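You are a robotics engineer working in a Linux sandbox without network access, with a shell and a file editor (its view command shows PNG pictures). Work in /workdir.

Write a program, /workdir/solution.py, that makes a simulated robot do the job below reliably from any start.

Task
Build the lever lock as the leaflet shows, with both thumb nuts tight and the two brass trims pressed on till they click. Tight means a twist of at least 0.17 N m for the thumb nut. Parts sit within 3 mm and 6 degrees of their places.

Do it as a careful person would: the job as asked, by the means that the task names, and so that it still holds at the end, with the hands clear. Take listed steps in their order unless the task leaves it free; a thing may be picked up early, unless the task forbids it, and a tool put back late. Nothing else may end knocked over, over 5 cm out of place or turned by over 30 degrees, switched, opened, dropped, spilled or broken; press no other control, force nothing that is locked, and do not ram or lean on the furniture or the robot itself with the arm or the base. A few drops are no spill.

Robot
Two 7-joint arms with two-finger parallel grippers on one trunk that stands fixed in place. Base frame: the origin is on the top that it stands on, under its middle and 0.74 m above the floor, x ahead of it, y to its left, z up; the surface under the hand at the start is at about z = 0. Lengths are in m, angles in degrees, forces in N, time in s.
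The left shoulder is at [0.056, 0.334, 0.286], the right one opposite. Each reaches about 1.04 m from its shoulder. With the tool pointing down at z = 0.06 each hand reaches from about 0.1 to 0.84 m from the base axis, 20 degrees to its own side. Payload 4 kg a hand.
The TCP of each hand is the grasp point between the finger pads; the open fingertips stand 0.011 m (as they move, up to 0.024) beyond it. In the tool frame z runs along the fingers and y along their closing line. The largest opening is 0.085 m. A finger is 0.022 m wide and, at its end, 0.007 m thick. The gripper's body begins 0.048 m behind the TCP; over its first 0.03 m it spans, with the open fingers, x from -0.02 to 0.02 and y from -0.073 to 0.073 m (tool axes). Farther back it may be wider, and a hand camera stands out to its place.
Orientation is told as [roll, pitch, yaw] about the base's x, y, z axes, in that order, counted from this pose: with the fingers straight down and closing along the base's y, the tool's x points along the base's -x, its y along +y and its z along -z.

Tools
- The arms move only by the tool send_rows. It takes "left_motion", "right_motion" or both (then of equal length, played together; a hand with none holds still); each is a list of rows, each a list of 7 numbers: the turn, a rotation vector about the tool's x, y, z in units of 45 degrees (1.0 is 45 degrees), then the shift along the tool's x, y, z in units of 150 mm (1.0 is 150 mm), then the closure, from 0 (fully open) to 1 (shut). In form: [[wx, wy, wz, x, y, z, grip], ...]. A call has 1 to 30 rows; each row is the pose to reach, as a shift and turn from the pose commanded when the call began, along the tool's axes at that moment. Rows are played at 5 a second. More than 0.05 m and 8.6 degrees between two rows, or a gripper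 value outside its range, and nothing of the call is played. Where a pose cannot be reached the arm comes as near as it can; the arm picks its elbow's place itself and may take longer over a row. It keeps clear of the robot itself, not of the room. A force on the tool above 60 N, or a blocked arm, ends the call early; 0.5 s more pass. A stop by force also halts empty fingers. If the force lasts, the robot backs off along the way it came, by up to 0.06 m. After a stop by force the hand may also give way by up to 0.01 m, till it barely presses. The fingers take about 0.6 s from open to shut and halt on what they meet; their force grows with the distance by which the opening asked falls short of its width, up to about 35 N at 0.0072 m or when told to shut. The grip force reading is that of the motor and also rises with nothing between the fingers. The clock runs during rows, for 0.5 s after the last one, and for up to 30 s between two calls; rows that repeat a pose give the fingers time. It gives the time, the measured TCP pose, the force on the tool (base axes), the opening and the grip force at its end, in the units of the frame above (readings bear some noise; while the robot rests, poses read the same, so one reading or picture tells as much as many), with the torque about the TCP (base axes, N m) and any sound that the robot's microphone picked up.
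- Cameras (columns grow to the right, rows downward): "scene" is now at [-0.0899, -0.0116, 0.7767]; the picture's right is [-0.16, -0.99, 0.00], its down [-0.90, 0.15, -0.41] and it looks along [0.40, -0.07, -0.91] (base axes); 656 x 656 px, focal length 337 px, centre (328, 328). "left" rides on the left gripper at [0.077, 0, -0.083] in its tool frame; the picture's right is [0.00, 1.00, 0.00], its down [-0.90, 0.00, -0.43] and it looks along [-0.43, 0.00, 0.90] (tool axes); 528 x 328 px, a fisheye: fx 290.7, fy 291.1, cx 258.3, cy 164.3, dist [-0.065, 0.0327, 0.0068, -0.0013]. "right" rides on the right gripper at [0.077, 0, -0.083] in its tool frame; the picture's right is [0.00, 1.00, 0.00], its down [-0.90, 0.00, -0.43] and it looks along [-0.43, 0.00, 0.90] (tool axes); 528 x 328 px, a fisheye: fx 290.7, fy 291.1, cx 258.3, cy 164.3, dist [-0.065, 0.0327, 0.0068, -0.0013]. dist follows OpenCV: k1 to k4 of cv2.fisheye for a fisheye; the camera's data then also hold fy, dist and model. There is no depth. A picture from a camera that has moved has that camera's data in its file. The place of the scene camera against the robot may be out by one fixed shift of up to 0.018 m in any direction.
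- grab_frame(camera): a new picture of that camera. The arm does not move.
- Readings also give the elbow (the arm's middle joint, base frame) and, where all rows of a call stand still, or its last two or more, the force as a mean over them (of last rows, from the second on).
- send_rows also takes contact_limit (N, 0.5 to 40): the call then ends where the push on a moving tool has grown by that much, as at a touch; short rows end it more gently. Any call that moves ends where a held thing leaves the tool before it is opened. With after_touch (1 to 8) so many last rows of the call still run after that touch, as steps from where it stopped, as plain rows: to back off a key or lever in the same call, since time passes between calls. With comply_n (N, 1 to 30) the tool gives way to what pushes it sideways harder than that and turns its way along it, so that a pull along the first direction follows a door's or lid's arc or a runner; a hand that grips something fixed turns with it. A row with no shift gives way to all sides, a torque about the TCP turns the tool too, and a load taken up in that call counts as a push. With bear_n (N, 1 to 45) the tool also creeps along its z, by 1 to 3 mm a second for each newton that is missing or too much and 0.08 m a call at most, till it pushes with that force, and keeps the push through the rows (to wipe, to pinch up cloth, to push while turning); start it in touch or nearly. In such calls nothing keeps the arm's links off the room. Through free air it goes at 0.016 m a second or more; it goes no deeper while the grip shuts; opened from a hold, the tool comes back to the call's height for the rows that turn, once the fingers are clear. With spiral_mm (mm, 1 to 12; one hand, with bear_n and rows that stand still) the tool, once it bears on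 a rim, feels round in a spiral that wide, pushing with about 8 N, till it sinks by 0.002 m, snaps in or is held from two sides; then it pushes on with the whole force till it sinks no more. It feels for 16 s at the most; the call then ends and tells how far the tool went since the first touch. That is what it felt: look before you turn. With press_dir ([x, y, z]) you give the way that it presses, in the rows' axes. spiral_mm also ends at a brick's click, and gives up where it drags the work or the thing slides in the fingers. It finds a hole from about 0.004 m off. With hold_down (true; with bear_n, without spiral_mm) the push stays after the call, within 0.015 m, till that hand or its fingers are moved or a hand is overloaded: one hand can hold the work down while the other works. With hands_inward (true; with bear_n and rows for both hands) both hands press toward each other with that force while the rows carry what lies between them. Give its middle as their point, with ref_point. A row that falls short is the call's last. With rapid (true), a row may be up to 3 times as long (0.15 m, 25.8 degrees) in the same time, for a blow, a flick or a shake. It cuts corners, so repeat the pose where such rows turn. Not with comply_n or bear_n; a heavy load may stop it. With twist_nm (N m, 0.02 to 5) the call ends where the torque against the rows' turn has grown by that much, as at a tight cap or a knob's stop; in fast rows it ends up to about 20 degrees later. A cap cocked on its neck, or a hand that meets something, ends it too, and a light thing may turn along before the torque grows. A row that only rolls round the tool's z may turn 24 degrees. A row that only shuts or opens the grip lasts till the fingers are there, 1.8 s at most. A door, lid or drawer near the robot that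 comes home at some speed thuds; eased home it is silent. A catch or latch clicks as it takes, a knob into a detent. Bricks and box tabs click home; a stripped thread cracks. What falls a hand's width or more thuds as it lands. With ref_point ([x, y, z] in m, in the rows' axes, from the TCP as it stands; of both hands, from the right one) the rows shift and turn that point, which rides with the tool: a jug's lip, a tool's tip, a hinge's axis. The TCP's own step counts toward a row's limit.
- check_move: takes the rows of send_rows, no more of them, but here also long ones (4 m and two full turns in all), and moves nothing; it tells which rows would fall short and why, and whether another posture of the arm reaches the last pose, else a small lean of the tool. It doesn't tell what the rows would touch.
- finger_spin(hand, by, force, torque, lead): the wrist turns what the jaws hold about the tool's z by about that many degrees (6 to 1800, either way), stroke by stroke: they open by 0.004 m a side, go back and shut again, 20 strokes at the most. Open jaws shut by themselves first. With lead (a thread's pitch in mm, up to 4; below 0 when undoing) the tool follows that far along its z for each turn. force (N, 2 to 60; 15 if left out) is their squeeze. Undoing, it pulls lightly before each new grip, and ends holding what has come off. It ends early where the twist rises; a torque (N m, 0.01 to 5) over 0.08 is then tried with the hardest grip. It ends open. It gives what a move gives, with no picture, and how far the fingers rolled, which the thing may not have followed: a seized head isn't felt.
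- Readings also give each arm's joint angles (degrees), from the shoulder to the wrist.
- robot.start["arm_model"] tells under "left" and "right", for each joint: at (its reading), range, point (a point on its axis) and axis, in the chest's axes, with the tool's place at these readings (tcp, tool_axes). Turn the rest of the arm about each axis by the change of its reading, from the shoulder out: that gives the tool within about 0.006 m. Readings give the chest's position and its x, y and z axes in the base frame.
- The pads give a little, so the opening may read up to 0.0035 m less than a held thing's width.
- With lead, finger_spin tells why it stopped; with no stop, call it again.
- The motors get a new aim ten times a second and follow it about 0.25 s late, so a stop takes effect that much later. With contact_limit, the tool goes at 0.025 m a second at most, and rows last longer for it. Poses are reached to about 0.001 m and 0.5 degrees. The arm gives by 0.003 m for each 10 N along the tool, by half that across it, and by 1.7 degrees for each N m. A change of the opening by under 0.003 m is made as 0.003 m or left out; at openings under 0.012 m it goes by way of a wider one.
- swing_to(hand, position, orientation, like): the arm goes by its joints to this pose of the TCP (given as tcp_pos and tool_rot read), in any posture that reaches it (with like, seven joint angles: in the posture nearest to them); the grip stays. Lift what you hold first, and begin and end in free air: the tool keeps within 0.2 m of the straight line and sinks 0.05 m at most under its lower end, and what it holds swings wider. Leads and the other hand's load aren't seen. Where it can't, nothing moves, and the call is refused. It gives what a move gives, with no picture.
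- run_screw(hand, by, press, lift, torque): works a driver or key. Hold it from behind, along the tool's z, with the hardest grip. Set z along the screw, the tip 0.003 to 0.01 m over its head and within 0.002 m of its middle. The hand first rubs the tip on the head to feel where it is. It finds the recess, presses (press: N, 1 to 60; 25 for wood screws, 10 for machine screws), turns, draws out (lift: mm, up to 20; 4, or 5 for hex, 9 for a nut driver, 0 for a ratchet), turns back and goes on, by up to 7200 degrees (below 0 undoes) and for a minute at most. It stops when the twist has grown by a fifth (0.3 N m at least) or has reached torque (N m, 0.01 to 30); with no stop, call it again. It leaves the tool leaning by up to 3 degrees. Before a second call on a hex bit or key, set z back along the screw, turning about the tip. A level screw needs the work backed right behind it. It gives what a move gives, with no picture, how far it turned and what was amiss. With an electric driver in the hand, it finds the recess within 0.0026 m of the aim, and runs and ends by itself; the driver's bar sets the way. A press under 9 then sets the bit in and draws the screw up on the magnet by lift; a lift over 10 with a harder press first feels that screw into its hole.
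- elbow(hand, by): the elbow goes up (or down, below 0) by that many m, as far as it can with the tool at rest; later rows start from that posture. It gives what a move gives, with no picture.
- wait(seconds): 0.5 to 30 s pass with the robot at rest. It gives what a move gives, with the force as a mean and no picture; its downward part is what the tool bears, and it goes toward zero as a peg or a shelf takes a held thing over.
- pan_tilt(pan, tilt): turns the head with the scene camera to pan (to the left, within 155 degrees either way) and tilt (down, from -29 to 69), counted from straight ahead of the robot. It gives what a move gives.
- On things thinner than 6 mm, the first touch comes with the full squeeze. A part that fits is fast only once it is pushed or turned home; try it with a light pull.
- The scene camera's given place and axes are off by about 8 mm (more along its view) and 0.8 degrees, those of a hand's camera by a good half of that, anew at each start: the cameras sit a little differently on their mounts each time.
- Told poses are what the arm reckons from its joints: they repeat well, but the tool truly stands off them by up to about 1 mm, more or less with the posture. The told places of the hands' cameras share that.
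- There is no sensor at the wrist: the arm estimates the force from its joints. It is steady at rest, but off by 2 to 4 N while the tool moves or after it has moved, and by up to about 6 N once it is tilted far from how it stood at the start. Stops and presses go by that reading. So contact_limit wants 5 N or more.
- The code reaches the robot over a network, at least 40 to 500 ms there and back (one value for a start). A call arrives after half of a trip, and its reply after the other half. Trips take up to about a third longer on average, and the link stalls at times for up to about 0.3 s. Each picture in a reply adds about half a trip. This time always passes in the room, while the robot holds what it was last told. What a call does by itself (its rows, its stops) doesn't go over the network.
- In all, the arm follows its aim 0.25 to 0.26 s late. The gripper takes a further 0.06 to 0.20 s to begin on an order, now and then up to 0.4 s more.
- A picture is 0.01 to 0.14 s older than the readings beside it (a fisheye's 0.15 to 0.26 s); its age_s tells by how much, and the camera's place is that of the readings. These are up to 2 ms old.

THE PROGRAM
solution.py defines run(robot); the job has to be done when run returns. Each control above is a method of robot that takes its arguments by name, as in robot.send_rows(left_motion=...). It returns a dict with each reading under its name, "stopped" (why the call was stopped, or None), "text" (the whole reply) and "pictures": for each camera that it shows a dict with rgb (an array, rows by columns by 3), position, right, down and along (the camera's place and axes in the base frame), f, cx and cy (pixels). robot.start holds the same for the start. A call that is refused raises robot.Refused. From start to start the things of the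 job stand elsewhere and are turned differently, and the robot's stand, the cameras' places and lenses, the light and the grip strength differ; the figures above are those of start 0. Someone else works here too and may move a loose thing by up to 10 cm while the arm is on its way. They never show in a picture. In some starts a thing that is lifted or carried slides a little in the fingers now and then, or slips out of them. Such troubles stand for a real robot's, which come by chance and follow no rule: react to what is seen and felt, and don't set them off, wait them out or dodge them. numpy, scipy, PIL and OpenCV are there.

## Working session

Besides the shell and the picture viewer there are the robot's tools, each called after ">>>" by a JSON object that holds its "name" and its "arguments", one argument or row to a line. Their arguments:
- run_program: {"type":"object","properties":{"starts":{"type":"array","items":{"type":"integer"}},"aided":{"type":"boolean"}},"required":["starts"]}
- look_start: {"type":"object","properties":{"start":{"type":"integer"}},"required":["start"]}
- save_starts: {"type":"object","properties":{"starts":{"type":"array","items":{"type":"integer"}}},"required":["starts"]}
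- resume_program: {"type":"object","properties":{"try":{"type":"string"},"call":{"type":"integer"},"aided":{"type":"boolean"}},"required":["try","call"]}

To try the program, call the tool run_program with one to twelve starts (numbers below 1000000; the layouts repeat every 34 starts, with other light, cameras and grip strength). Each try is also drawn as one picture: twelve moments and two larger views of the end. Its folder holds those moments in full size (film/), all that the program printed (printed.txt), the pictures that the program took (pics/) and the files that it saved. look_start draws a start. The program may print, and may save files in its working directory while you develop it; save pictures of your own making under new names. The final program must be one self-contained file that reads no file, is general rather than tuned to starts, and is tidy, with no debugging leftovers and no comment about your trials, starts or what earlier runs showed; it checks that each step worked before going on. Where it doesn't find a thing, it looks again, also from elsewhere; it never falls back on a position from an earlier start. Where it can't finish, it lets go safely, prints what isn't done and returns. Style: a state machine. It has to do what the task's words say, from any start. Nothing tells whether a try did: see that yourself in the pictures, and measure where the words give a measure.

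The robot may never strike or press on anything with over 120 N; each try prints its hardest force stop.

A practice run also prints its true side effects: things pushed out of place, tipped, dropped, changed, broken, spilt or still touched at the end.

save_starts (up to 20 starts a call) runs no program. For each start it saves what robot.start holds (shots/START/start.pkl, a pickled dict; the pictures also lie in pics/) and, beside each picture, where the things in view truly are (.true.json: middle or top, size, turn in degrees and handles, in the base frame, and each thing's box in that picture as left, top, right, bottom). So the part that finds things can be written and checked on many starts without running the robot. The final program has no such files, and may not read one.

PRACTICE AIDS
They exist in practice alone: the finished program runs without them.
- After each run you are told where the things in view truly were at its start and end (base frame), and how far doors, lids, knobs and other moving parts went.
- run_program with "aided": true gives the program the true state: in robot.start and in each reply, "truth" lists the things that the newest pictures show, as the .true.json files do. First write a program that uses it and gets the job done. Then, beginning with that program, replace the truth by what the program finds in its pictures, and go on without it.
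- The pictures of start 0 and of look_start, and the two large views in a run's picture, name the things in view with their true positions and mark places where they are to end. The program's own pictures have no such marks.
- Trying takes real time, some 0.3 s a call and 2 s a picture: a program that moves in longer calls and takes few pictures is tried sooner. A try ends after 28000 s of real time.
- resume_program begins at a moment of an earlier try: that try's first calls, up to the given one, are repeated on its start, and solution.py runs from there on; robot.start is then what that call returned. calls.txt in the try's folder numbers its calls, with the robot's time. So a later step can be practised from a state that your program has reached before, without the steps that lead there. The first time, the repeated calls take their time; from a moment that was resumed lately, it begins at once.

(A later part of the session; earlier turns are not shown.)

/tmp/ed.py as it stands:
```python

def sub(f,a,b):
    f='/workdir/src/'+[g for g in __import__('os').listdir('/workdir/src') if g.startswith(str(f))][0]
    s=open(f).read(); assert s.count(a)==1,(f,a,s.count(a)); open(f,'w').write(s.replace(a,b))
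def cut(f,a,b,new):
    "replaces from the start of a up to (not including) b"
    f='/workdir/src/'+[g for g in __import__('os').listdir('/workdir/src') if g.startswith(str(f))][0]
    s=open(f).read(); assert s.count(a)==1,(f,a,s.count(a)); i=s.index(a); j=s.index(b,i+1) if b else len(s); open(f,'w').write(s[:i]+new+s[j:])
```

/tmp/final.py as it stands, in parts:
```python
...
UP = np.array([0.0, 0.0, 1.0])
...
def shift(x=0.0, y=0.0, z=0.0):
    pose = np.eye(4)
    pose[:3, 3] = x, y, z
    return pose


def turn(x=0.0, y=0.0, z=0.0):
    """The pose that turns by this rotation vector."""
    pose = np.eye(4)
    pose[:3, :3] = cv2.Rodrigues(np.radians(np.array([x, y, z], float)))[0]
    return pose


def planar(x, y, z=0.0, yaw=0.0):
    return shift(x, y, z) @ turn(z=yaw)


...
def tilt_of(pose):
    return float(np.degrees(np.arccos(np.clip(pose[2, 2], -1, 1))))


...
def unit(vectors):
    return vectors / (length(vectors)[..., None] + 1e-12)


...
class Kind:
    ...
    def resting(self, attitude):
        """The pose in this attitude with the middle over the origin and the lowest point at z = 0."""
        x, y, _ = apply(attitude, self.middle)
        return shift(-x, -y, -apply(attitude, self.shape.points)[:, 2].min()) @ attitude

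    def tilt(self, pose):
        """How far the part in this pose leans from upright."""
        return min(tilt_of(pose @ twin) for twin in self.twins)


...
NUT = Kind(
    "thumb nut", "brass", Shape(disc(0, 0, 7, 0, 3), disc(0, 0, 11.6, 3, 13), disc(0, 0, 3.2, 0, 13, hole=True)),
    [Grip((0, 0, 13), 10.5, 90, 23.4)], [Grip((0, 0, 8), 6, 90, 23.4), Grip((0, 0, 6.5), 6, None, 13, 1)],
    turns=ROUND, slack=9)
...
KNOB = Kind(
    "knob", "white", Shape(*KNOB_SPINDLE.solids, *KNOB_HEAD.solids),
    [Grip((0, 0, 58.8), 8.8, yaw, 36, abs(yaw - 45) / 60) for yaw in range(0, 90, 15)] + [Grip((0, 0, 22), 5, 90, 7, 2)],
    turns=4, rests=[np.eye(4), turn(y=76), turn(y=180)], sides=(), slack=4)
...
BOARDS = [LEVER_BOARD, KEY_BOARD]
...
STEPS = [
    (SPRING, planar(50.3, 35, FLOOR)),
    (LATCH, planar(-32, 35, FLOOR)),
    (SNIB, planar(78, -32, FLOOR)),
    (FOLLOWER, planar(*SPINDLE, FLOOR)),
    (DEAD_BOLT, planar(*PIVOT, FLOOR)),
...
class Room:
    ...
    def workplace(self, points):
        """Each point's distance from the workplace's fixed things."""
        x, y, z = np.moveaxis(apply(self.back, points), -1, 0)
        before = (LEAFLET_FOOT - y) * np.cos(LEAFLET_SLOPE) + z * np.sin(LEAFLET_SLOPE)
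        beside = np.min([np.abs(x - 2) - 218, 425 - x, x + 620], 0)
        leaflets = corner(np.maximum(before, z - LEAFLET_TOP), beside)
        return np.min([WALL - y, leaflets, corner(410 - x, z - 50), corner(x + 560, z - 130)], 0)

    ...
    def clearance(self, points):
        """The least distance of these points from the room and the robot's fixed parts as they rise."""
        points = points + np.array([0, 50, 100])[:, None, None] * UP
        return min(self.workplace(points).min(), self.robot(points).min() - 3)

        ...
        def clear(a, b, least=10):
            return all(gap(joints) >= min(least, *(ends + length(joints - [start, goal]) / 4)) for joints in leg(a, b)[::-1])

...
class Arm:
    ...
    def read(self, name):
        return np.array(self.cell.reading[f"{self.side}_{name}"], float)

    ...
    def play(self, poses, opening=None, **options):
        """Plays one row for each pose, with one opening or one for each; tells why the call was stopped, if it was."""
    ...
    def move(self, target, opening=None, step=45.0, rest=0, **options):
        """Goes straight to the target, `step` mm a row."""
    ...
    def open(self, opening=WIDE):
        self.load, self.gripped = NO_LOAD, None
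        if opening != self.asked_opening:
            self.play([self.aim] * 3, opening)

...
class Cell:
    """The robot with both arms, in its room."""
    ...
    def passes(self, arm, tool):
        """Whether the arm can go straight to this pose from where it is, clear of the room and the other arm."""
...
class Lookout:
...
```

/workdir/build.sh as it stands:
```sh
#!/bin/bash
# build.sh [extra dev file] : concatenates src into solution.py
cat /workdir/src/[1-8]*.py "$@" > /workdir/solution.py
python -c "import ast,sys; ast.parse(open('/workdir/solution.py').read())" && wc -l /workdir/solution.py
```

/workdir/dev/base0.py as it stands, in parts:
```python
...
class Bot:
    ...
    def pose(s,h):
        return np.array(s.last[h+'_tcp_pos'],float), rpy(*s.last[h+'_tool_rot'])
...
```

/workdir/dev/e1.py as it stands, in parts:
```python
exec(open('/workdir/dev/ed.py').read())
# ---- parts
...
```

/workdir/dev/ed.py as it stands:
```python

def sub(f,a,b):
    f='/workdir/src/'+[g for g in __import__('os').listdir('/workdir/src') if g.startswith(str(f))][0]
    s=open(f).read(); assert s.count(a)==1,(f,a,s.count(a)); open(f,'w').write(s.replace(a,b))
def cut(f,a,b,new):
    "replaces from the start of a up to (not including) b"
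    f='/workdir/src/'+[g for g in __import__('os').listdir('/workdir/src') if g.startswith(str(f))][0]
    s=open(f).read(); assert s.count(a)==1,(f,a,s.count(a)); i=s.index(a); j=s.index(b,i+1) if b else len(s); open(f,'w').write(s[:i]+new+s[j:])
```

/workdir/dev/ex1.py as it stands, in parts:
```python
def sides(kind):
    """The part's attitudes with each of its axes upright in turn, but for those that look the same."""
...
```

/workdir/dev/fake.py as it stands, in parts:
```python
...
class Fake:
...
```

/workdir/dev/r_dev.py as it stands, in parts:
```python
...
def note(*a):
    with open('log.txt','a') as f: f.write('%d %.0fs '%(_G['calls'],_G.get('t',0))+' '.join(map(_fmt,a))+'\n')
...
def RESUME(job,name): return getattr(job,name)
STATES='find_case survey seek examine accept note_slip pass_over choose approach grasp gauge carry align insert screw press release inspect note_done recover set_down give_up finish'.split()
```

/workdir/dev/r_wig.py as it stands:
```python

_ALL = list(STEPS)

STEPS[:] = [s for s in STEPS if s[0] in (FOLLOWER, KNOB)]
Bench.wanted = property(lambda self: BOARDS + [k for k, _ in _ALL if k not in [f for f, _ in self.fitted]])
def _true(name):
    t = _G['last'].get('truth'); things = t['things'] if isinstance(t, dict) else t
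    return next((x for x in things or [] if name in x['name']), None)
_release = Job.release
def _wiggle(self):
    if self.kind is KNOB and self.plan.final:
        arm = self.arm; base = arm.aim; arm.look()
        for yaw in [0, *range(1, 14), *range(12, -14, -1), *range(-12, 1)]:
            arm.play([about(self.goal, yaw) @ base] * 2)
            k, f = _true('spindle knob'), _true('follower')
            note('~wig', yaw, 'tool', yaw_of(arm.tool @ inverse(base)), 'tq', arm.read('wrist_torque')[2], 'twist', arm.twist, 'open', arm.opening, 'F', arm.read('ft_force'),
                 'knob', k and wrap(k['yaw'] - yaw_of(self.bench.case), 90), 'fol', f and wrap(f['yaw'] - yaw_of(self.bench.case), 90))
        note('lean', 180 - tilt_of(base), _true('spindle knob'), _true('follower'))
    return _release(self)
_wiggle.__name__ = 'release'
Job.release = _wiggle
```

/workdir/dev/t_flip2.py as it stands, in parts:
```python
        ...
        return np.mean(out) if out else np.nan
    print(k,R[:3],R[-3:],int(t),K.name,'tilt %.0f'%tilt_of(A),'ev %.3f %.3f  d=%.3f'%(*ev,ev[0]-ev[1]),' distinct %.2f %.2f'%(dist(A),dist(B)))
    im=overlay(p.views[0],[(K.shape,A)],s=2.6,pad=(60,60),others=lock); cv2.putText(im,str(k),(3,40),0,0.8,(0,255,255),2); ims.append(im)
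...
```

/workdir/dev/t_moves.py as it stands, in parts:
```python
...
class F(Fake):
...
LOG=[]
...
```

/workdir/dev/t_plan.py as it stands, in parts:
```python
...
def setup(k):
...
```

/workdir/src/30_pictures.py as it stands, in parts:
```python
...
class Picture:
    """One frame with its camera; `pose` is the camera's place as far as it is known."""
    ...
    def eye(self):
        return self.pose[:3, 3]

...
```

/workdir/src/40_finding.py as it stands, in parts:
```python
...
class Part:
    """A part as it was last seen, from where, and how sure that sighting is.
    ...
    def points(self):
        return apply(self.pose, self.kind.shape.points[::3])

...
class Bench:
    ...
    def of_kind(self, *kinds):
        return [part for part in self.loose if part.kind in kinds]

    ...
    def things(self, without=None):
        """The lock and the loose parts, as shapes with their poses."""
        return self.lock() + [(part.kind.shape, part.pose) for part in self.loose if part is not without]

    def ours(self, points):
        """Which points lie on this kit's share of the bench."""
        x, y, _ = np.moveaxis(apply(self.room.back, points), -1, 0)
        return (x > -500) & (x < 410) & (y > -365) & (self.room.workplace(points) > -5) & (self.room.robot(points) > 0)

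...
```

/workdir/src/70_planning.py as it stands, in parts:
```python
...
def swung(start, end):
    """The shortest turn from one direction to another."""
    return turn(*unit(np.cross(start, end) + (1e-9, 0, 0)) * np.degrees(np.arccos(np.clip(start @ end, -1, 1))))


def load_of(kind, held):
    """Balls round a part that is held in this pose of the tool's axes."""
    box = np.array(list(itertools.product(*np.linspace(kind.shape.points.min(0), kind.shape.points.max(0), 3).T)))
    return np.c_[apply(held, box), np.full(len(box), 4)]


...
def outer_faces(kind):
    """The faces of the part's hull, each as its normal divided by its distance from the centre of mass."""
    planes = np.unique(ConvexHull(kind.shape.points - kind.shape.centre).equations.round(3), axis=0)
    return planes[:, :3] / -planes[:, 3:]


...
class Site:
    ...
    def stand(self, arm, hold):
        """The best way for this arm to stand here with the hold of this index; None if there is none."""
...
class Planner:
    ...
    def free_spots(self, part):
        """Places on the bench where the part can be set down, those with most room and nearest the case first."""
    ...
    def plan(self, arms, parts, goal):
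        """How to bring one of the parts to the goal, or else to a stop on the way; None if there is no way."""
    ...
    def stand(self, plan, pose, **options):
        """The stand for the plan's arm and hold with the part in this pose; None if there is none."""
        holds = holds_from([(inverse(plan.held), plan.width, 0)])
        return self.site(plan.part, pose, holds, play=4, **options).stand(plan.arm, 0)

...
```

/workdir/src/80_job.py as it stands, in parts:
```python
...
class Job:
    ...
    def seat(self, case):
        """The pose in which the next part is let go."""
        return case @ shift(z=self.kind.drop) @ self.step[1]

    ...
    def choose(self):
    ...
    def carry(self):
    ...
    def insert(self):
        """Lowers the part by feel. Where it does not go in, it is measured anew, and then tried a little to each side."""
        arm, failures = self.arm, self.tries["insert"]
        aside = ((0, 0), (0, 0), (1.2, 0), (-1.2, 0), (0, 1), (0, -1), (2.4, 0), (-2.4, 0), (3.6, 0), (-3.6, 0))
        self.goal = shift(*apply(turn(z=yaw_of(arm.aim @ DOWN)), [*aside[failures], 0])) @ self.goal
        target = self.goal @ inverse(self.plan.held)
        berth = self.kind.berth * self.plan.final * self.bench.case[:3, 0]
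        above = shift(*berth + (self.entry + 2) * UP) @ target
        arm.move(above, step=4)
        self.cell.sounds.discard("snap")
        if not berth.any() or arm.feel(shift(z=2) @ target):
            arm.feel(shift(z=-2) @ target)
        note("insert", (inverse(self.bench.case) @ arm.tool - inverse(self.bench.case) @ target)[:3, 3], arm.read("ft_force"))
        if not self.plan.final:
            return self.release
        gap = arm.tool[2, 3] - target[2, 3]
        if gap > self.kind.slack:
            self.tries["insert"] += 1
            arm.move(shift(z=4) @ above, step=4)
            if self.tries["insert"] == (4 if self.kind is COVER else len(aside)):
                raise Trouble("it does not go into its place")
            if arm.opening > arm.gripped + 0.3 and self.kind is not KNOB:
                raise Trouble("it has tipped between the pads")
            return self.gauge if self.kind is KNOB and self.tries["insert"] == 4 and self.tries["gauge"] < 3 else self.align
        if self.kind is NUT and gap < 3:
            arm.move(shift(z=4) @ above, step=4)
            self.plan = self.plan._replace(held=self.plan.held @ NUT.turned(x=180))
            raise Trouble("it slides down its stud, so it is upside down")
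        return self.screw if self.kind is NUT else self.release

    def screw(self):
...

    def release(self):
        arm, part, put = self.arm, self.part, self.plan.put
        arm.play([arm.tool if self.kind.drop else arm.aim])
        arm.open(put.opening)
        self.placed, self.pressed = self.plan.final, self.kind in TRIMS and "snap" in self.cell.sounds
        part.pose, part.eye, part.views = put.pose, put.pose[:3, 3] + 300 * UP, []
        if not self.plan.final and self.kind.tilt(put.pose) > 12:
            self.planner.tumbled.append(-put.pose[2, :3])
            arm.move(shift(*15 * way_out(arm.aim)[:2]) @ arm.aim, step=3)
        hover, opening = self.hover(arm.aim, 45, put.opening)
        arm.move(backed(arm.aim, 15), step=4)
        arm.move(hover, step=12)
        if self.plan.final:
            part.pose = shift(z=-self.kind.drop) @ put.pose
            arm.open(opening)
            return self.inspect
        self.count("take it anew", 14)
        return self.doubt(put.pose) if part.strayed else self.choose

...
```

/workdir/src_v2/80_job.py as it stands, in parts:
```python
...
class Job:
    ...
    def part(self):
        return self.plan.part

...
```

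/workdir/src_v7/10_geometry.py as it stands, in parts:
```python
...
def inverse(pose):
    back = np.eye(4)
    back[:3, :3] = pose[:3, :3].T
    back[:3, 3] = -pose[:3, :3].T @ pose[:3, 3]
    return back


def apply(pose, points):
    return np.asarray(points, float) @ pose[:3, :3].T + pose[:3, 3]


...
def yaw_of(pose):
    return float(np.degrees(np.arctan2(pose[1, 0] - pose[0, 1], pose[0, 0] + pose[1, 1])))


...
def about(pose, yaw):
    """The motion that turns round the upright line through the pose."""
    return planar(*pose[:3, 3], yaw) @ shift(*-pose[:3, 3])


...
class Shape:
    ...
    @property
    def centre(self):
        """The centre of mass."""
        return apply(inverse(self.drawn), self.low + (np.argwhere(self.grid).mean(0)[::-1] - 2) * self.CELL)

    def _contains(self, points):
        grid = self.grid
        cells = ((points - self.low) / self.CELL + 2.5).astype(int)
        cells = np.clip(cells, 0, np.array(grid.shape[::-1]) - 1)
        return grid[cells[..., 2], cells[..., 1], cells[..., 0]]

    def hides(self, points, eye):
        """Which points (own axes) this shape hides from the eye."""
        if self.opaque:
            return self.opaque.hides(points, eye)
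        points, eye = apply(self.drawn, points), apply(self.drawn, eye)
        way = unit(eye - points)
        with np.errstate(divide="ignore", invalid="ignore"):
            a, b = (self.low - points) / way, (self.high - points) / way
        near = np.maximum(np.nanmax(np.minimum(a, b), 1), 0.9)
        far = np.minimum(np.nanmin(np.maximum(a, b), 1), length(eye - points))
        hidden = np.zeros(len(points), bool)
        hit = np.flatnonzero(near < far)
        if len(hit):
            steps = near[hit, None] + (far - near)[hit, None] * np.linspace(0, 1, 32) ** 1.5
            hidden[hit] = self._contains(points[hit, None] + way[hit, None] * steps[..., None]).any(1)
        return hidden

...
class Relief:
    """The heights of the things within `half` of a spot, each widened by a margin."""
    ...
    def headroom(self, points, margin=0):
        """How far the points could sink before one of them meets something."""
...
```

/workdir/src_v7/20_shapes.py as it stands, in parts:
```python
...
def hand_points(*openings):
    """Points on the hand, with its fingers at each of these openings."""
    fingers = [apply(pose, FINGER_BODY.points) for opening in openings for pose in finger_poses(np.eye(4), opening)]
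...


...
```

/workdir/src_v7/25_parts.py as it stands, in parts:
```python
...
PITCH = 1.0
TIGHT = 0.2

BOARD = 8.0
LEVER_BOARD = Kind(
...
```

```bash
cd /workdir; python - <<'E'
exec(open('/workdir/dev/ed.py').read())
sub(80,"        return self.screw if self.kind is NUT else self.release\n","        return {NUT: self.screw, KNOB: self.centre}.get(self.kind, self.release)\n")
sub(80,"    def release(self):\n",'''    def centre(self):
        """Turns the knob gently to the end of its play and from there to the middle, setting the follower straight on the way."""
        arm, seated, idle = self.arm, self.arm.aim, []
        hand, around = hand_points(self.plan.put.opening), Relief(self.goal[:3, 3], self.bench.things(self.part))

        def turned(yaw):
            return about(self.goal, yaw) @ seated

        def free(yaw):
            return self.cell.passes(arm, turned(yaw)) and around.headroom(apply(turned(yaw), hand)) > 0

        way = next((way for way in (1, -1) if all(free(way * share * KNOB_PLAY) for share in (-1, 1, 2))), 0)
        for yaw in np.arange(0, 2 * KNOB_PLAY, 1.5) if way else []:
            arm.play([turned(way * yaw)] * 2)
            idle.append(way * arm.twist)
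            note("~centre", way * yaw, arm.twist, arm.opening)
            if len(idle) > 3 and np.median(idle[:-2]) - max(idle[-2:]) > 0.2:
                break
        middle = yaw_of(arm.tool @ inverse(seated)) - way * KNOB_PLAY
        note("centre", way, middle)
        arm.move(turned(middle - way * KNOB_PLAY / 2), rest=1)
        arm.move(turned(middle), rest=1)
        return self.release

    def release(self):
''')
sub(25,"TIGHT = 0.2\n","TIGHT = 0.2\nKNOB_PLAY = 13\n")
E
sed -i 's/ screw press / screw centre press /' dev/r_dev.py; grep -n "STATES=" dev/r_dev.py; grep -n "def yaw_of" -A4 src/10_geometry.py; grep -n "def hand_points" -B2 -A16 src/20_shapes.py; grep -n "^SPINDLE\|^KEYHOLE\|SPINDLE,.*=" src/*.py | head; cat dev/t_moves.py; cat dev/fake.py
```

```text
105:STATES='find_case survey seek examine accept note_slip pass_over choose approach grasp gauge carry align insert screw centre press release inspect note_done recover set_down give_up finish'.split()
61:def yaw_of(pose):
62-    return float(np.degrees(np.arctan2(pose[1, 0] - pose[0, 1], pose[0, 0] + pose[1, 1])))
63-
64-
65-def tilt_of(pose):
33-
34-@functools.cache
35:def hand_points(*openings):
36-    """Points on the hand, with its fingers at each of these openings."""
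37-    fingers = [apply(pose, FINGER_BODY.points) for opening in openings for pose in finger_poses(np.eye(4), opening)]
38-    return np.concatenate([HAND_BODY.points, *fingers])
39-
40-
41-@functools.cache
42-def hand_corners(opening):
43-    """The forward corners of the blocks of hand and fingers."""
44-    finger, body = (np.concatenate([rings[1] for rings, _ in shape.solids if len(rings[1]) == 4])
45-                    for shape in (FINGER_BODY, HAND_BODY))
46-    return np.concatenate([body, *(apply(pose, finger) for pose in finger_poses(np.eye(4), opening))])
47-
48-
49-def open_pads():
50-    """The rubber and metal layers of both pads with the gripper wide open."""
51-    half = np.array([(9.45, -28.15), (11, -26.6), (11, 7.6), (7.8, 10.8)])
src/20_shapes.py:66:PIVOT, SPINDLE, KEYHOLE = (-8, -8), (28, -8), (-22, -34)
src/25_parts.py:117:          disc(*SPINDLE, 6.85, PLATE - 0.01, PLATE, hole=True),
# blind offline run of all motions (fake robot, true poses)
exec(open('/workdir/dev/fake.py').read())
src=open('/workdir/dev/t_plan.py').read(); exec(src[src.index('KINDS='):src.index("if __name__")])
Arm.picture=lambda s,f: Picture(f,s.side,s.tool,s.opening)
class F(Fake):
    def grab_frame(s,camera): return s.r
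_c=Cell.call
def call(self,name,**k):
    r=dict(getattr(self.robot,name)(**k)); r.setdefault('text',''); r['stopped']=None; self.reading=r; return r
Cell.call=call
LOG=[]
def note(*a): LOG.append(' '.join(map(str,a)))
def blind(k,rng,looks=True):
    _,b=setup(k); rob=F(k); cell=Cell(rob); cell.room=b.room; job=Job.__new__(Job); job.cell=cell; job.bench=b; job.planner=Planner(b)
    job.lookout=Lookout(cell); job.tries=collections.Counter(); job.lost=None; out=[]; t0=time.time(); hops=[]
    for K,G in STEPS:
        parts=b.of_kind(K)
        try:
          for _ in range(3 if parts else 0):
            LOG.clear(); st='look'
            if looks:
                sp=b.spots(); c=sp[rng.integers(len(sp))]
                try: job.lookout.look(sp[length(sp-c)<130],rng.choice([130,190,240]),sight=400)
                except NoWay as e: out.append(f'look {apply(inverse(b.case),c).round()} {e}')
            job.choose(); pl=job.plan; arm=job.arm; st='approach'
            hover,op=job.hover(pl.take.tool,45,pl.take.opening)
            cell.travel(arm,[raised(hover),hover,pl.take.tool]); arm.move(pl.take.tool,step=25)
            arm.load=load_of(K,pl.held); arm.move(shift(z=20)@arm.aim); st='carry'; n=len(rob.log)
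            job.carry(); hops.append(len(rob.log)-n)
            if 'high carry' in LOG: out.append(f'{K.name}: high')
            arm.move(pl.put.tool,step=25); arm.load=NO_LOAD; arm.move(shift(z=45)@arm.aim)
            pl.part.pose=pl.put.pose
            if pl.final: break
        except (Trouble,Stuck) as e:
            out.append(f'{K.name}: {st} {e}')
            for a in cell.arms: a.load=NO_LOAD
        if parts: b.loose.remove(job.part if job.part in b.loose else parts[0])
        b.fitted.append((K,G))
    print(k,'%.0fs'%(time.time()-t0),'hops',np.mean(hops).round(1),max(hops),'|',' | '.join(out),flush=True)
if __name__=='__main__':
  for k in (list(map(int,sys.argv[1:])) if sys.argv[1] not in 'ab' else range('ab'.index(sys.argv[1]),34,2)):
    blind(k,np.random.default_rng(k))
# kinematic stand-in for the robot, for testing planners offline
exec(open('/workdir/dev/tools.py').read())
class Fake:
    class Refused(Exception): pass
    def __init__(s,k):
        s.start=pickle.load(open(f'/workdir/shots/{k}/start.pkl','rb')); s.r=dict(s.start); s.t=0; s.log=[]
        s.L={h:Limb(s.start['arm_model'][h],np.array(s.start['chest position'])) for h in ('left','right')}
    def set(s,h,q):
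        T=s.L[h].frames(q)[2]; s.r=dict(s.r); s.r[h+'_joint angles']=q; s.r[h+'_tcp_pos']=T[:3,3]/1000
        s.r[h+'_tool_rot']=Rotation.from_matrix((T@DOWN)[:3,:3]).as_euler('xyz',degrees=True); return s.r
    def swing_to(s,hand,position,orientation,like):
        d=np.abs(np.array(like)-s.r[hand+'_joint angles']).max(); s.t+=d/20+0.5; s.log.append((hand[0],round(d)))
        return s.set(hand,np.array(like))
    def send_rows(s,**k):
        for h in ('left','right'):
            if h+'_motion' in k:
                q=np.array(s.r[h+'_joint angles']); T=s.L[h].frames(q)[2]
                for row in k[h+'_motion']:
                    q=s.L[h].solve(q,T@shift(*np.array(row[3:6])*150)@turn(*np.array(row[:3])*45)); s.t+=0.2
                s.set(h,q)
        s.t+=0.5
        return s.r
    def grab_frame(s,camera): return s.r
CASES=pickle.load(open('/workdir/dev/cases.pkl','rb'))
time.sleep=lambda t:None
```

```bash
cd /workdir; python - <<'E'
exec(open('/workdir/dev/ed.py').read())
cut(80,"    def centre(self):","    def release(self):",'''    def centre(self):
        """Turns the knob gently to the end of its play and from there to the middle, setting the follower straight on the way."""
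        arm, seated, twists = self.arm, self.arm.aim, []
        hand, around = hand_points(self.plan.width), Relief(self.goal[:3, 3], self.bench.things(self.part))

        def turned(share):
            return about(self.goal, share * KNOB_PLAY) @ seated

        def free(tool):
            return self.cell.passes(arm, tool) and around.headroom(apply(tool, hand)) > 0

        way = next((way for way in (1, -1) if all(free(turned(way * share)) for share in (-1, 1, 2))), None)
        note("centre", way)
        if way is None:
            return self.release
        for share in np.linspace(0, 2, 19):
            arm.play([turned(way * share)] * 2)
            twists.append(way * arm.twist)
            note("~centre", way * share * KNOB_PLAY, arm.twist, arm.opening)
            if len(twists) > 3 and np.median(twists[:-2]) - max(twists[-2:]) > 0.2:
                break
        end = yaw_of(arm.tool @ inverse(seated)) / KNOB_PLAY
        note("centred", (end - way) * KNOB_PLAY)
        for back in 1.5, 1:
            arm.move(turned(end - way * back), rest=1)
        return self.release

''')
E
cat > /tmp/tc.py <<'E'
src=open('/workdir/dev/t_moves.py').read(); exec(src[:src.index("def blind")])
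def test(k,rng):
    _,b=setup(k); rob=F(k); cell=Cell(rob); cell.room=b.room; job=Job.__new__(Job); job.cell=cell; job.bench=b; job.planner=Planner(b)
    job.lookout=Lookout(cell); job.tries=collections.Counter(); job.lost=None
    b.fitted=list(STEPS[:-1]); b.loose=[p for p in b.loose if p.kind in (KNOB,*BOARDS)]
    res=[]
    for _ in range(3):
        job.choose(); pl=job.plan
        if pl.final: break
        pl.part.pose=pl.put.pose
    for dy in (0,-30,-15,15,30,44):
        job.plan=pl._replace(held=pl.held@turn(z=dy)); put=job.planner.stand(job.plan,job.seat(b.case),seat=True)
        if not put: res.append('noput'); continue
        job.plan=job.plan._replace(put=put); arm=job.arm; arm.load=load_of(KNOB,job.plan.held)
        job.carry(); arm.move(put.tool,step=25); LOG.clear(); job.centre(); res.append(LOG[0].split()[1]+'@%.0f'%(180-tilt_of(put.tool))); arm.move(shift(z=60)@put.tool)
    print(k,pl.arm.side,res,flush=True)
for k in range('ab'.index(sys.argv[1]),34,2): test(k,None)
E
export OMP_NUM_THREADS=1; (python /tmp/tc.py a > /tmp/ca.txt 2>&1 &) ; python /tmp/tc.py b > /tmp/cb.txt 2>&1; sleep 5; cat /tmp/ca.txt /tmp/cb.txt
```

```text
0 left ['1@0', '1@0', '1@0', '1@0', '1@0', '1@0']
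2 right ['1@0', '1@0', '1@0', '1@0', '1@0', '1@0']
4 left ['1@0', '1@0', '1@0', '1@0', '1@0', '1@0']
6 right ['1@0', '1@0', '1@0', '1@0', '1@0', '1@0']
8 right ['1@0', '1@0', '1@0', '1@0', '1@0', '1@0']
10 left ['1@5', '1@5', '1@5', '1@5', '1@5', '1@5']
12 left ['1@5', '1@5', '1@5', '1@5', '1@5', '1@5']
14 right ['1@0', '1@0', '1@0', '1@0', '1@0', '1@0']
16 right ['1@0', '1@0', '1@0', '1@0', '1@0', '1@0']
18 right ['1@0', '1@0', '1@0', '1@0', '1@0', '1@0']
20 left ['1@0', '1@0', '1@0', '1@0', '1@0', '1@0']
22 right ['1@0', '1@0', '1@0', '1@0', '1@0', '1@0']
24 left ['1@0', '1@0', '1@0', '1@0', '1@0', '1@0']
26 left ['1@0', '1@0', '-1@0', '1@0', '1@0', '1@0']
28 left ['1@5', '1@5', '1@5', '1@5', '1@5', '1@5']
30 left ['1@0', '1@0', '1@0', '1@0', '1@0', '1@0']
1 right ['1@0', '1@0', '1@0', '1@0', '1@0', '1@0']
3 left ['-1@0', '-1@0', '-1@0', '-1@0', '-1@0', '-1@0']
5 right ['1@0', '1@0', '1@0', '1@0', '1@0', '1@0']
7 left ['1@0', '1@0', '1@0', '1@0', '1@0', '1@0']
9 right ['1@20', '1@20', '1@20', '1@20', '1@20', '1@20']
11 left ['1@0', '1@0', '1@0', '1@0', '1@0', '1@0']
13 left ['1@0', '1@0', '1@0', '1@0', '1@0', '1@0']
15 left ['1@0', '1@0', '1@0', '1@0', '1@0', '1@0']
17 left ['1@0', '1@0', '1@0', '1@0', '1@0', '1@0']
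19 left ['1@10', '1@10', '1@10', '1@10', '1@10', '1@10']
21 left ['1@0', '1@0', '1@0', '1@0', '1@0', '1@0']
23 left ['1@5', '1@5', '1@5', '1@5', '1@5', '1@5']
25 right ['1@0', '1@0', '1@0', '1@0', '1@0', '1@0']
27 right ['1@0', '1@0', '1@0', '1@0', '1@0', '1@0']
29 left ['1@0', '1@0', '1@0', '1@0', '1@0', '1@0']
31 right ['1@0', '1@0', '1@0', '1@0', '1@0', '1@0']
33 left ['1@0', '1@0', '1@0', '1@0', '1@0', '1@0']
```

```bash
cd /workdir; cat dev/t_tum.py; sed -n 1,30p dev/t_plan.py; cat dev/stats.py | head -60
```

```text
# for each kind and side, on a free spot: what is the plan, where does it topple to
exec(open('/workdir/dev/fake.py').read())
src=open('/workdir/dev/t_plan.py').read(); exec(src[src.index('KINDS='):src.index("if __name__")])
Arm.picture=lambda s,f: Picture(f,s.side,s.tool,s.opening)
k=int(sys.argv[1]); _,b=setup(k); cell=Cell(Fake(k)); pl=Planner(b); rng=np.random.default_rng(k); seen=set()
def land(K,T):
    f=outer_faces(K); d=-T[2,:3]
    for _ in range(8): d=unit(f[np.argmax(f@d)])
    return planar(*apply(T,K.middle)[:2],0,0)@K.resting(swung(T[:3,:3]@d,-UP)@shift(*-T[:3,3])@T)
for K,G in STEPS:
    old=b.of_kind(K)[:1]; b.loose=[q for q in b.loose if q not in old]
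    if K not in seen and K not in LEVERS[1:]:
      seen.add(K)
      for side in K.sides:
        if K.tilt(side)<5 : continue
        part=Part(K,np.eye(4),1,strayed=True); spot=pl.free_spots(part)[rng.integers(4)]
        part.pose=land(K,planar(*spot,rng.uniform(0,360))@K.resting(side)); out=[round(K.tilt(part.pose))]; t0=time.time()
        b.loose.append(part)
        for _ in range(5):
            p=pl.plan(cell.arms,[part],b.case@shift(z=K.drop)@G)
            if not p: out.append('NONE'); break
            out.append(f'{p.arm.side[0]} w{p.width:.0f} {180-tilt_of(p.take.tool):.0f}/{180-tilt_of(p.put.tool):.0f} c{p.cost:.0f}'+(' FINAL' if p.final else f' h{apply(p.put.pose,K.shape.points)[:,2].min():.0f} t{K.tilt(p.put.pose):.0f}'))
            if p.final: break
            part.pose=land(K,p.put.pose); out[-1]+=f'>{K.tilt(part.pose):.0f}'
        b.loose.remove(part); print(K.name,'%.0fs'%(time.time()-t0),*out,sep=' | ',flush=True)
    b.fitted.append((K,G))
exec(open('/workdir/dev/tools.py').read())
KINDS={K.name:K for K in [s[0] for s in STEPS]+BOARDS}
class A: pass
def setup(k):
    d=pickle.load(open(f'/workdir/dev/bench/{k}.pkl','rb')); C=d['case']; b=Bench(C,room_of(k,C))
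    b.loose=[Part(KINDS[n],T,w) for n,T,w,_ in d['loose']]
    for K,T,t in true_poses(k):
        if K in (SPRING,BARREL,KEY) or (K is KNOB and t<5) or K in LEVERS:
            T=shift(z=-apply(T,K.shape.points)[:,2].min())@T if apply(T,K.shape.points)[:,2].min()<2 else T
            b.loose=[p for p in b.loose if p.kind is not K]+[Part(K,T)]
    s=pickle.load(open(f'/workdir/shots/{k}/start.pkl','rb')); c=A(); c.arms=[]
    for h in ('left','right'):
        a=A(); a.side=h; a.limb=Limb(s['arm_model'][h],np.array(s['chest position'])); c.arms.append(a)
    return c,b
if __name__=='__main__':
  for k in (list(map(int,sys.argv[1:])) if sys.argv[1] not in 'ab' else range('ab'.index(sys.argv[1]),34,2)):
    c,b=setup(k); P=Planner(b); out=[]; t0=time.time()
    for K,G in STEPS:
        parts=b.of_kind(K)
        if parts:
            p=parts[0]; txt=''; t1=time.time()
            for _ in range(3):
                pl=P.plan(c.arms,parts,b.case@shift(z=K.drop)@G)
                if pl is None: txt+='NONE'; break
                txt+='%s%.0f/%.0f'%(pl.arm.side[0],pl.cost,180-tilt_of(pl.put.tool))
                p=pl.part
                if pl.final: break
                txt+='>'; p.pose=pl.put.pose
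            if time.time()-t1>8: txt+='(%.0fs)'%(time.time()-t1)
            if 'NONE' in txt or 's' in txt or '>' in txt or pl.cost>5 or len(sys.argv)<3 and sys.argv[1] not in 'ab': out.append(K.name.replace(' lever','')+':'+txt)
import re,sys,glob,numpy as np
np.set_printoptions(precision=1,suppress=True,linewidth=200)
n=0
for f in sorted(sum([glob.glob(f'/workdir/runs/{r}*/log.txt') for r in sys.argv[1:]],[])):
    name=''
    for l in open(f):
        m=re.search(r' plan (.*?) (left|right) ',l)
        if m: name=m.group(1)
        v=[np.array(a.split(),float) for a in re.findall(r'\[([-\d. ]+)\]',l)]
        if ' align ' in l and '>>' not in l:
            n+=1
            if np.abs(v[1]).max()>1.5 or np.abs(v[2]).max()>3: print(f.split('/')[-2],name,l.strip()[:130])
        if ' inspect ' in l and '>>' not in l and v:
            w=list(map(float,l.split()[3:6]))
            if np.abs(v[0]).max()>1.3 or np.abs(v[1]).max()>3 or w[1]<0.4 or w[2]<0.45: print(f.split('/')[-2],name,l.strip()[:130])
print(n,'aligns')
```

```bash
cd /workdir; cat > dev/t_dead.py <<'E'
# a part falls at a random place between where it lay and the case: does the planner get it to its seat?
exec(open('/workdir/dev/fake.py').read())
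src=open('/workdir/dev/t_plan.py').read(); exec(src[src.index('KINDS='):src.index("if __name__")])
Arm.picture=lambda s,f: Picture(f,s.side,s.tool,s.opening)
def land(K,T,z=0):
    f=outer_faces(K); d=-T[2,:3]
    for _ in range(8): d=unit(f[np.argmax(f@d)])
    return planar(*apply(T,K.middle)[:2],z,0)@K.resting(swung(T[:3,:3]@d,-UP)@shift(*-T[:3,3])@T)
def test(k,seed):
  _,b=setup(k); cell=Cell(Fake(k)); pl=Planner(b); rng=np.random.default_rng(k+100*seed)
  for K,G in STEPS:
    old=b.of_kind(K)[:1]; b.loose=[q for q in b.loose if q not in old]
    origin=old[0].middle if old else pl.free_spots(Part(K,np.eye(4)))[rng.integers(12)]
    for _ in range(200):
        s=rng.uniform(0,1)**2; p=origin*(1-s)+b.case[:3,3]*s+rng.normal(0,25,3)
        side=K.rests[0] if rng.uniform()<0.5 else K.sides[rng.integers(len(K.sides))]
        T=land(K,planar(*p[:2],0,rng.uniform(0,360))@K.resting(side)); pts=apply(T,K.shape.points)
        rel=Relief(T[:3,3],b.things()); h=-rel.headroom(pts-(0,0,0))
        if h>0.5:
            T=shift(z=h)@T; pts=apply(T,K.shape.points); low=pts[pts[:,2]<h+0.5]
            if h>9 or np.mean(rel.headroom(low[:,None])<0.6)<0.9: continue
        if b.ours(pts).all() and b.room.workplace(pts).min()>1: break
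    else: b.fitted.append((K,G)); continue
    part=Part(K,T,1,strayed=True); b.loose.append(part); out=[]; t0=time.time(); ok=False; pl.tumbled.clear(); worst=0
    for _ in range(6):
        t1=time.time(); p=pl.plan(cell.arms,[part],b.case@shift(z=K.drop)@G); worst=max(worst,time.time()-t1)
        if not p: out.append('NONE'); break
        out.append(f'{p.arm.side[0]} w{p.width:.0f} {180-tilt_of(p.take.tool):.0f}/{180-tilt_of(p.put.tool):.0f} c{p.cost:.0f}')
        if p.final: ok=True; break
        if K.tilt(p.put.pose)>12: pl.tumbled.append(-p.put.pose[2,:3])
        part.pose=land(K,p.put.pose); out[-1]+=f'>{K.tilt(part.pose):.0f}'
    near=min((cdist(apply(T,K.shape.points[::3])[:,:2],apply(P,S.points[::3])[:,:2]).min() for S,P in b.things(part)))
    print('OK  ' if ok else 'DEAD',k,seed,K.name,'tilt %.0f'%K.tilt(T),'at',apply(inverse(b.case),apply(T,K.middle)).round(),'near %.0f room %.0f'%(near,b.room.clearance(apply(T,K.shape.points))),'%.0fs'%worst,*out,sep=' | ',flush=True)
    if not ok: pickle.dump((k,len(b.fitted),T),open(f'/tmp/dead_{k}_{seed}_{len(b.fitted)}.pkl','wb'))
    b.loose.remove(part); b.fitted.append((K,G))
if __name__=='__main__':
  for k in range('ab'.index(sys.argv[1]),34,2): test(k,int(sys.argv[2]))
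E
export OMP_NUM_THREADS=1; nohup python dev/t_dead.py a 0 > /tmp/da.txt 2>&1 &
cd /workdir; OMP_NUM_THREADS=1 nohup python dev/t_dead.py b 0 > /tmp/db.txt 2>&1 &
cd /workdir; cp -r src src_v8; ./build.sh dev/r_dev.py; sleep 45; cat /tmp/da.txt /tmp/db.txt
```

```text
2941 /workdir/solution.py
OK   | 0 | 0 | spring | tilt 90 | at | [-17.  95.  16.] | near 9 room 121 | 6s | l w13 2/55 c4>5 | l w13 5/0 c8
OK   | 0 | 0 | latch bolt | tilt 90 | at | [-216.  -55.   10.] | near 17 room 170 | 3s | l w16 6/42 c3>0 | l w8 0/0 c3
OK   | 0 | 0 | snib | tilt 0 | at | [-312.  245.   10.] | near 97 room 85 | 0s | l w28 0/0 c1
OK   | 0 | 0 | follower | tilt 90 | at | [-172. -169.    7.] | near 77 room 37 | 2s | l w22 10/55 c5>0 | r w22 0/0 c0
OK   | 0 | 0 | dead bolt | tilt 90 | at | [-215.  -88.   14.] | near 51 room 106 | 2s | r w18 2/55 c3>0 | l w28 0/0 c3
OK   | 0 | 0 | red lever | tilt 90 | at | [ -5. 232.  13.] | near 13 room 4 | 4s | l w4 2/42 c4>0 | l w26 0/0 c3
OK   | 0 | 0 | blue lever | tilt 90 | at | [73. 96. 13.] | near 11 room 124 | 3s | l w4 2/42 c3>0 | r w26 0/0 c3
OK   | 0 | 0 | yellow lever | tilt 0 | at | [-25.  94.   2.] | near 3 room 116 | 1s | r w63 0/0 c5>0 | l w26 0/0 c3
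OK   | 0 | 0 | green lever | tilt 0 | at | [-119.   87.    2.] | near 4 room 117 | 0s | l w26 0/0 c4
OK   | 0 | 0 | purple lever | tilt 180 | at | [ 32. 165.  10.] | near 2 room 59 | 1s | r w26 48/55 c14>0 | l w26 0/0 c3
OK   | 0 | 0 | sleeve | tilt 90 | at | [354.  -2.   7.] | near 34 room 42 | 4s | r w14 19/55 c7>0 | l w14 0/0 c2
OK   | 0 | 0 | sleeve | tilt 0 | at | [131. -58.  12.] | near 21 room 136 | 1s | l w14 0/0 c1
OK   | 0 | 0 | key barrel | tilt 0 | at | [ -24. -100.   11.] | near 17 room 122 | 1s | l w18 0/0 c2
OK   | 0 | 0 | clear plate | tilt 0 | at | [226. -92.   8.] | near 45 room 16 | 3s | l w14 0/0 c4
OK   | 0 | 0 | thumb nut | tilt 0 | at | [-204.  126.    7.] | near 31 room 92 | 0s | l w23 0/0 c0
OK   | 1 | 0 | spring | tilt 5 | at | [110. 158.  14.] | near 1 room 64 | 4s | l w13 5/0 c10
OK   | 1 | 0 | latch bolt | tilt 90 | at | [-355.   76.   10.] | near 33 room 149 | 4s | r w16 6/42 c3>0 | l w8 0/0 c4
OK   | 1 | 0 | snib | tilt 0 | at | [-167.   82.   10.] | near 30 room 126 | 0s | l w28 0/0 c1
OK   | 1 | 0 | follower | tilt 90 | at | [-206.   68.    7.] | near 44 room 142 | 2s | r w22 10/55 c5>0 | l w22 0/0 c1
OK   | 1 | 0 | dead bolt | tilt 172 | at | [-173.  -12.   12.] | near 40 room 168 | 2s | r w28 16/55 c25>90 | r w18 2/55 c3>0 | r w28 0/0 c3
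OK   | 1 | 0 | red lever | tilt 90 | at | [ -3. 158.  21.] | near 12 room 75 | 3s | l w4 2/42 c3>0 | l w26 0/0 c4
OK   | 1 | 0 | blue lever | tilt 0 | at | [ 61. 167.  10.] | near 3 room 50 | 3s | r w26 0/0 c3>0 | l w26 0/0 c3
OK   | 1 | 0 | yellow lever | tilt 90 | at | [-89. 164.  21.] | near 14 room 68 | 4s | r w4 2/42 c3>0 | l w26 0/0 c4
OK   | 1 | 0 | green lever | tilt 90 | at | [-57.  89.  13.] | near 7 room 127 | 3s | l w4 2/42 c4>0 | l w26 0/0 c4
OK   | 1 | 0 | purple lever | tilt 90 | at | [-44. 140.  21.] | near 1 room 70 | 5s | l w4 2/42 c3>0 | l w26 0/0 c4
OK   | 1 | 0 | sleeve | tilt 0 | at | [254. 112.  20.] | near 3 room 115 | 1s | r w14 0/0 c1
OK   | 1 | 0 | sleeve | tilt 0 | at | [100.  66.  12.] | near 7 room 146 | 0s | l w14 0/0 c0
OK   | 1 | 0 | key barrel | tilt 0 | at | [-221.  196.   11.] | near 66 room 32 | 1s | l w18 0/0 c1
OK   | 1 | 0 | clear plate | tilt 0 | at | [199. -17.   8.] | near 14 room 75 | 0s | l w14 0/0 c1
```

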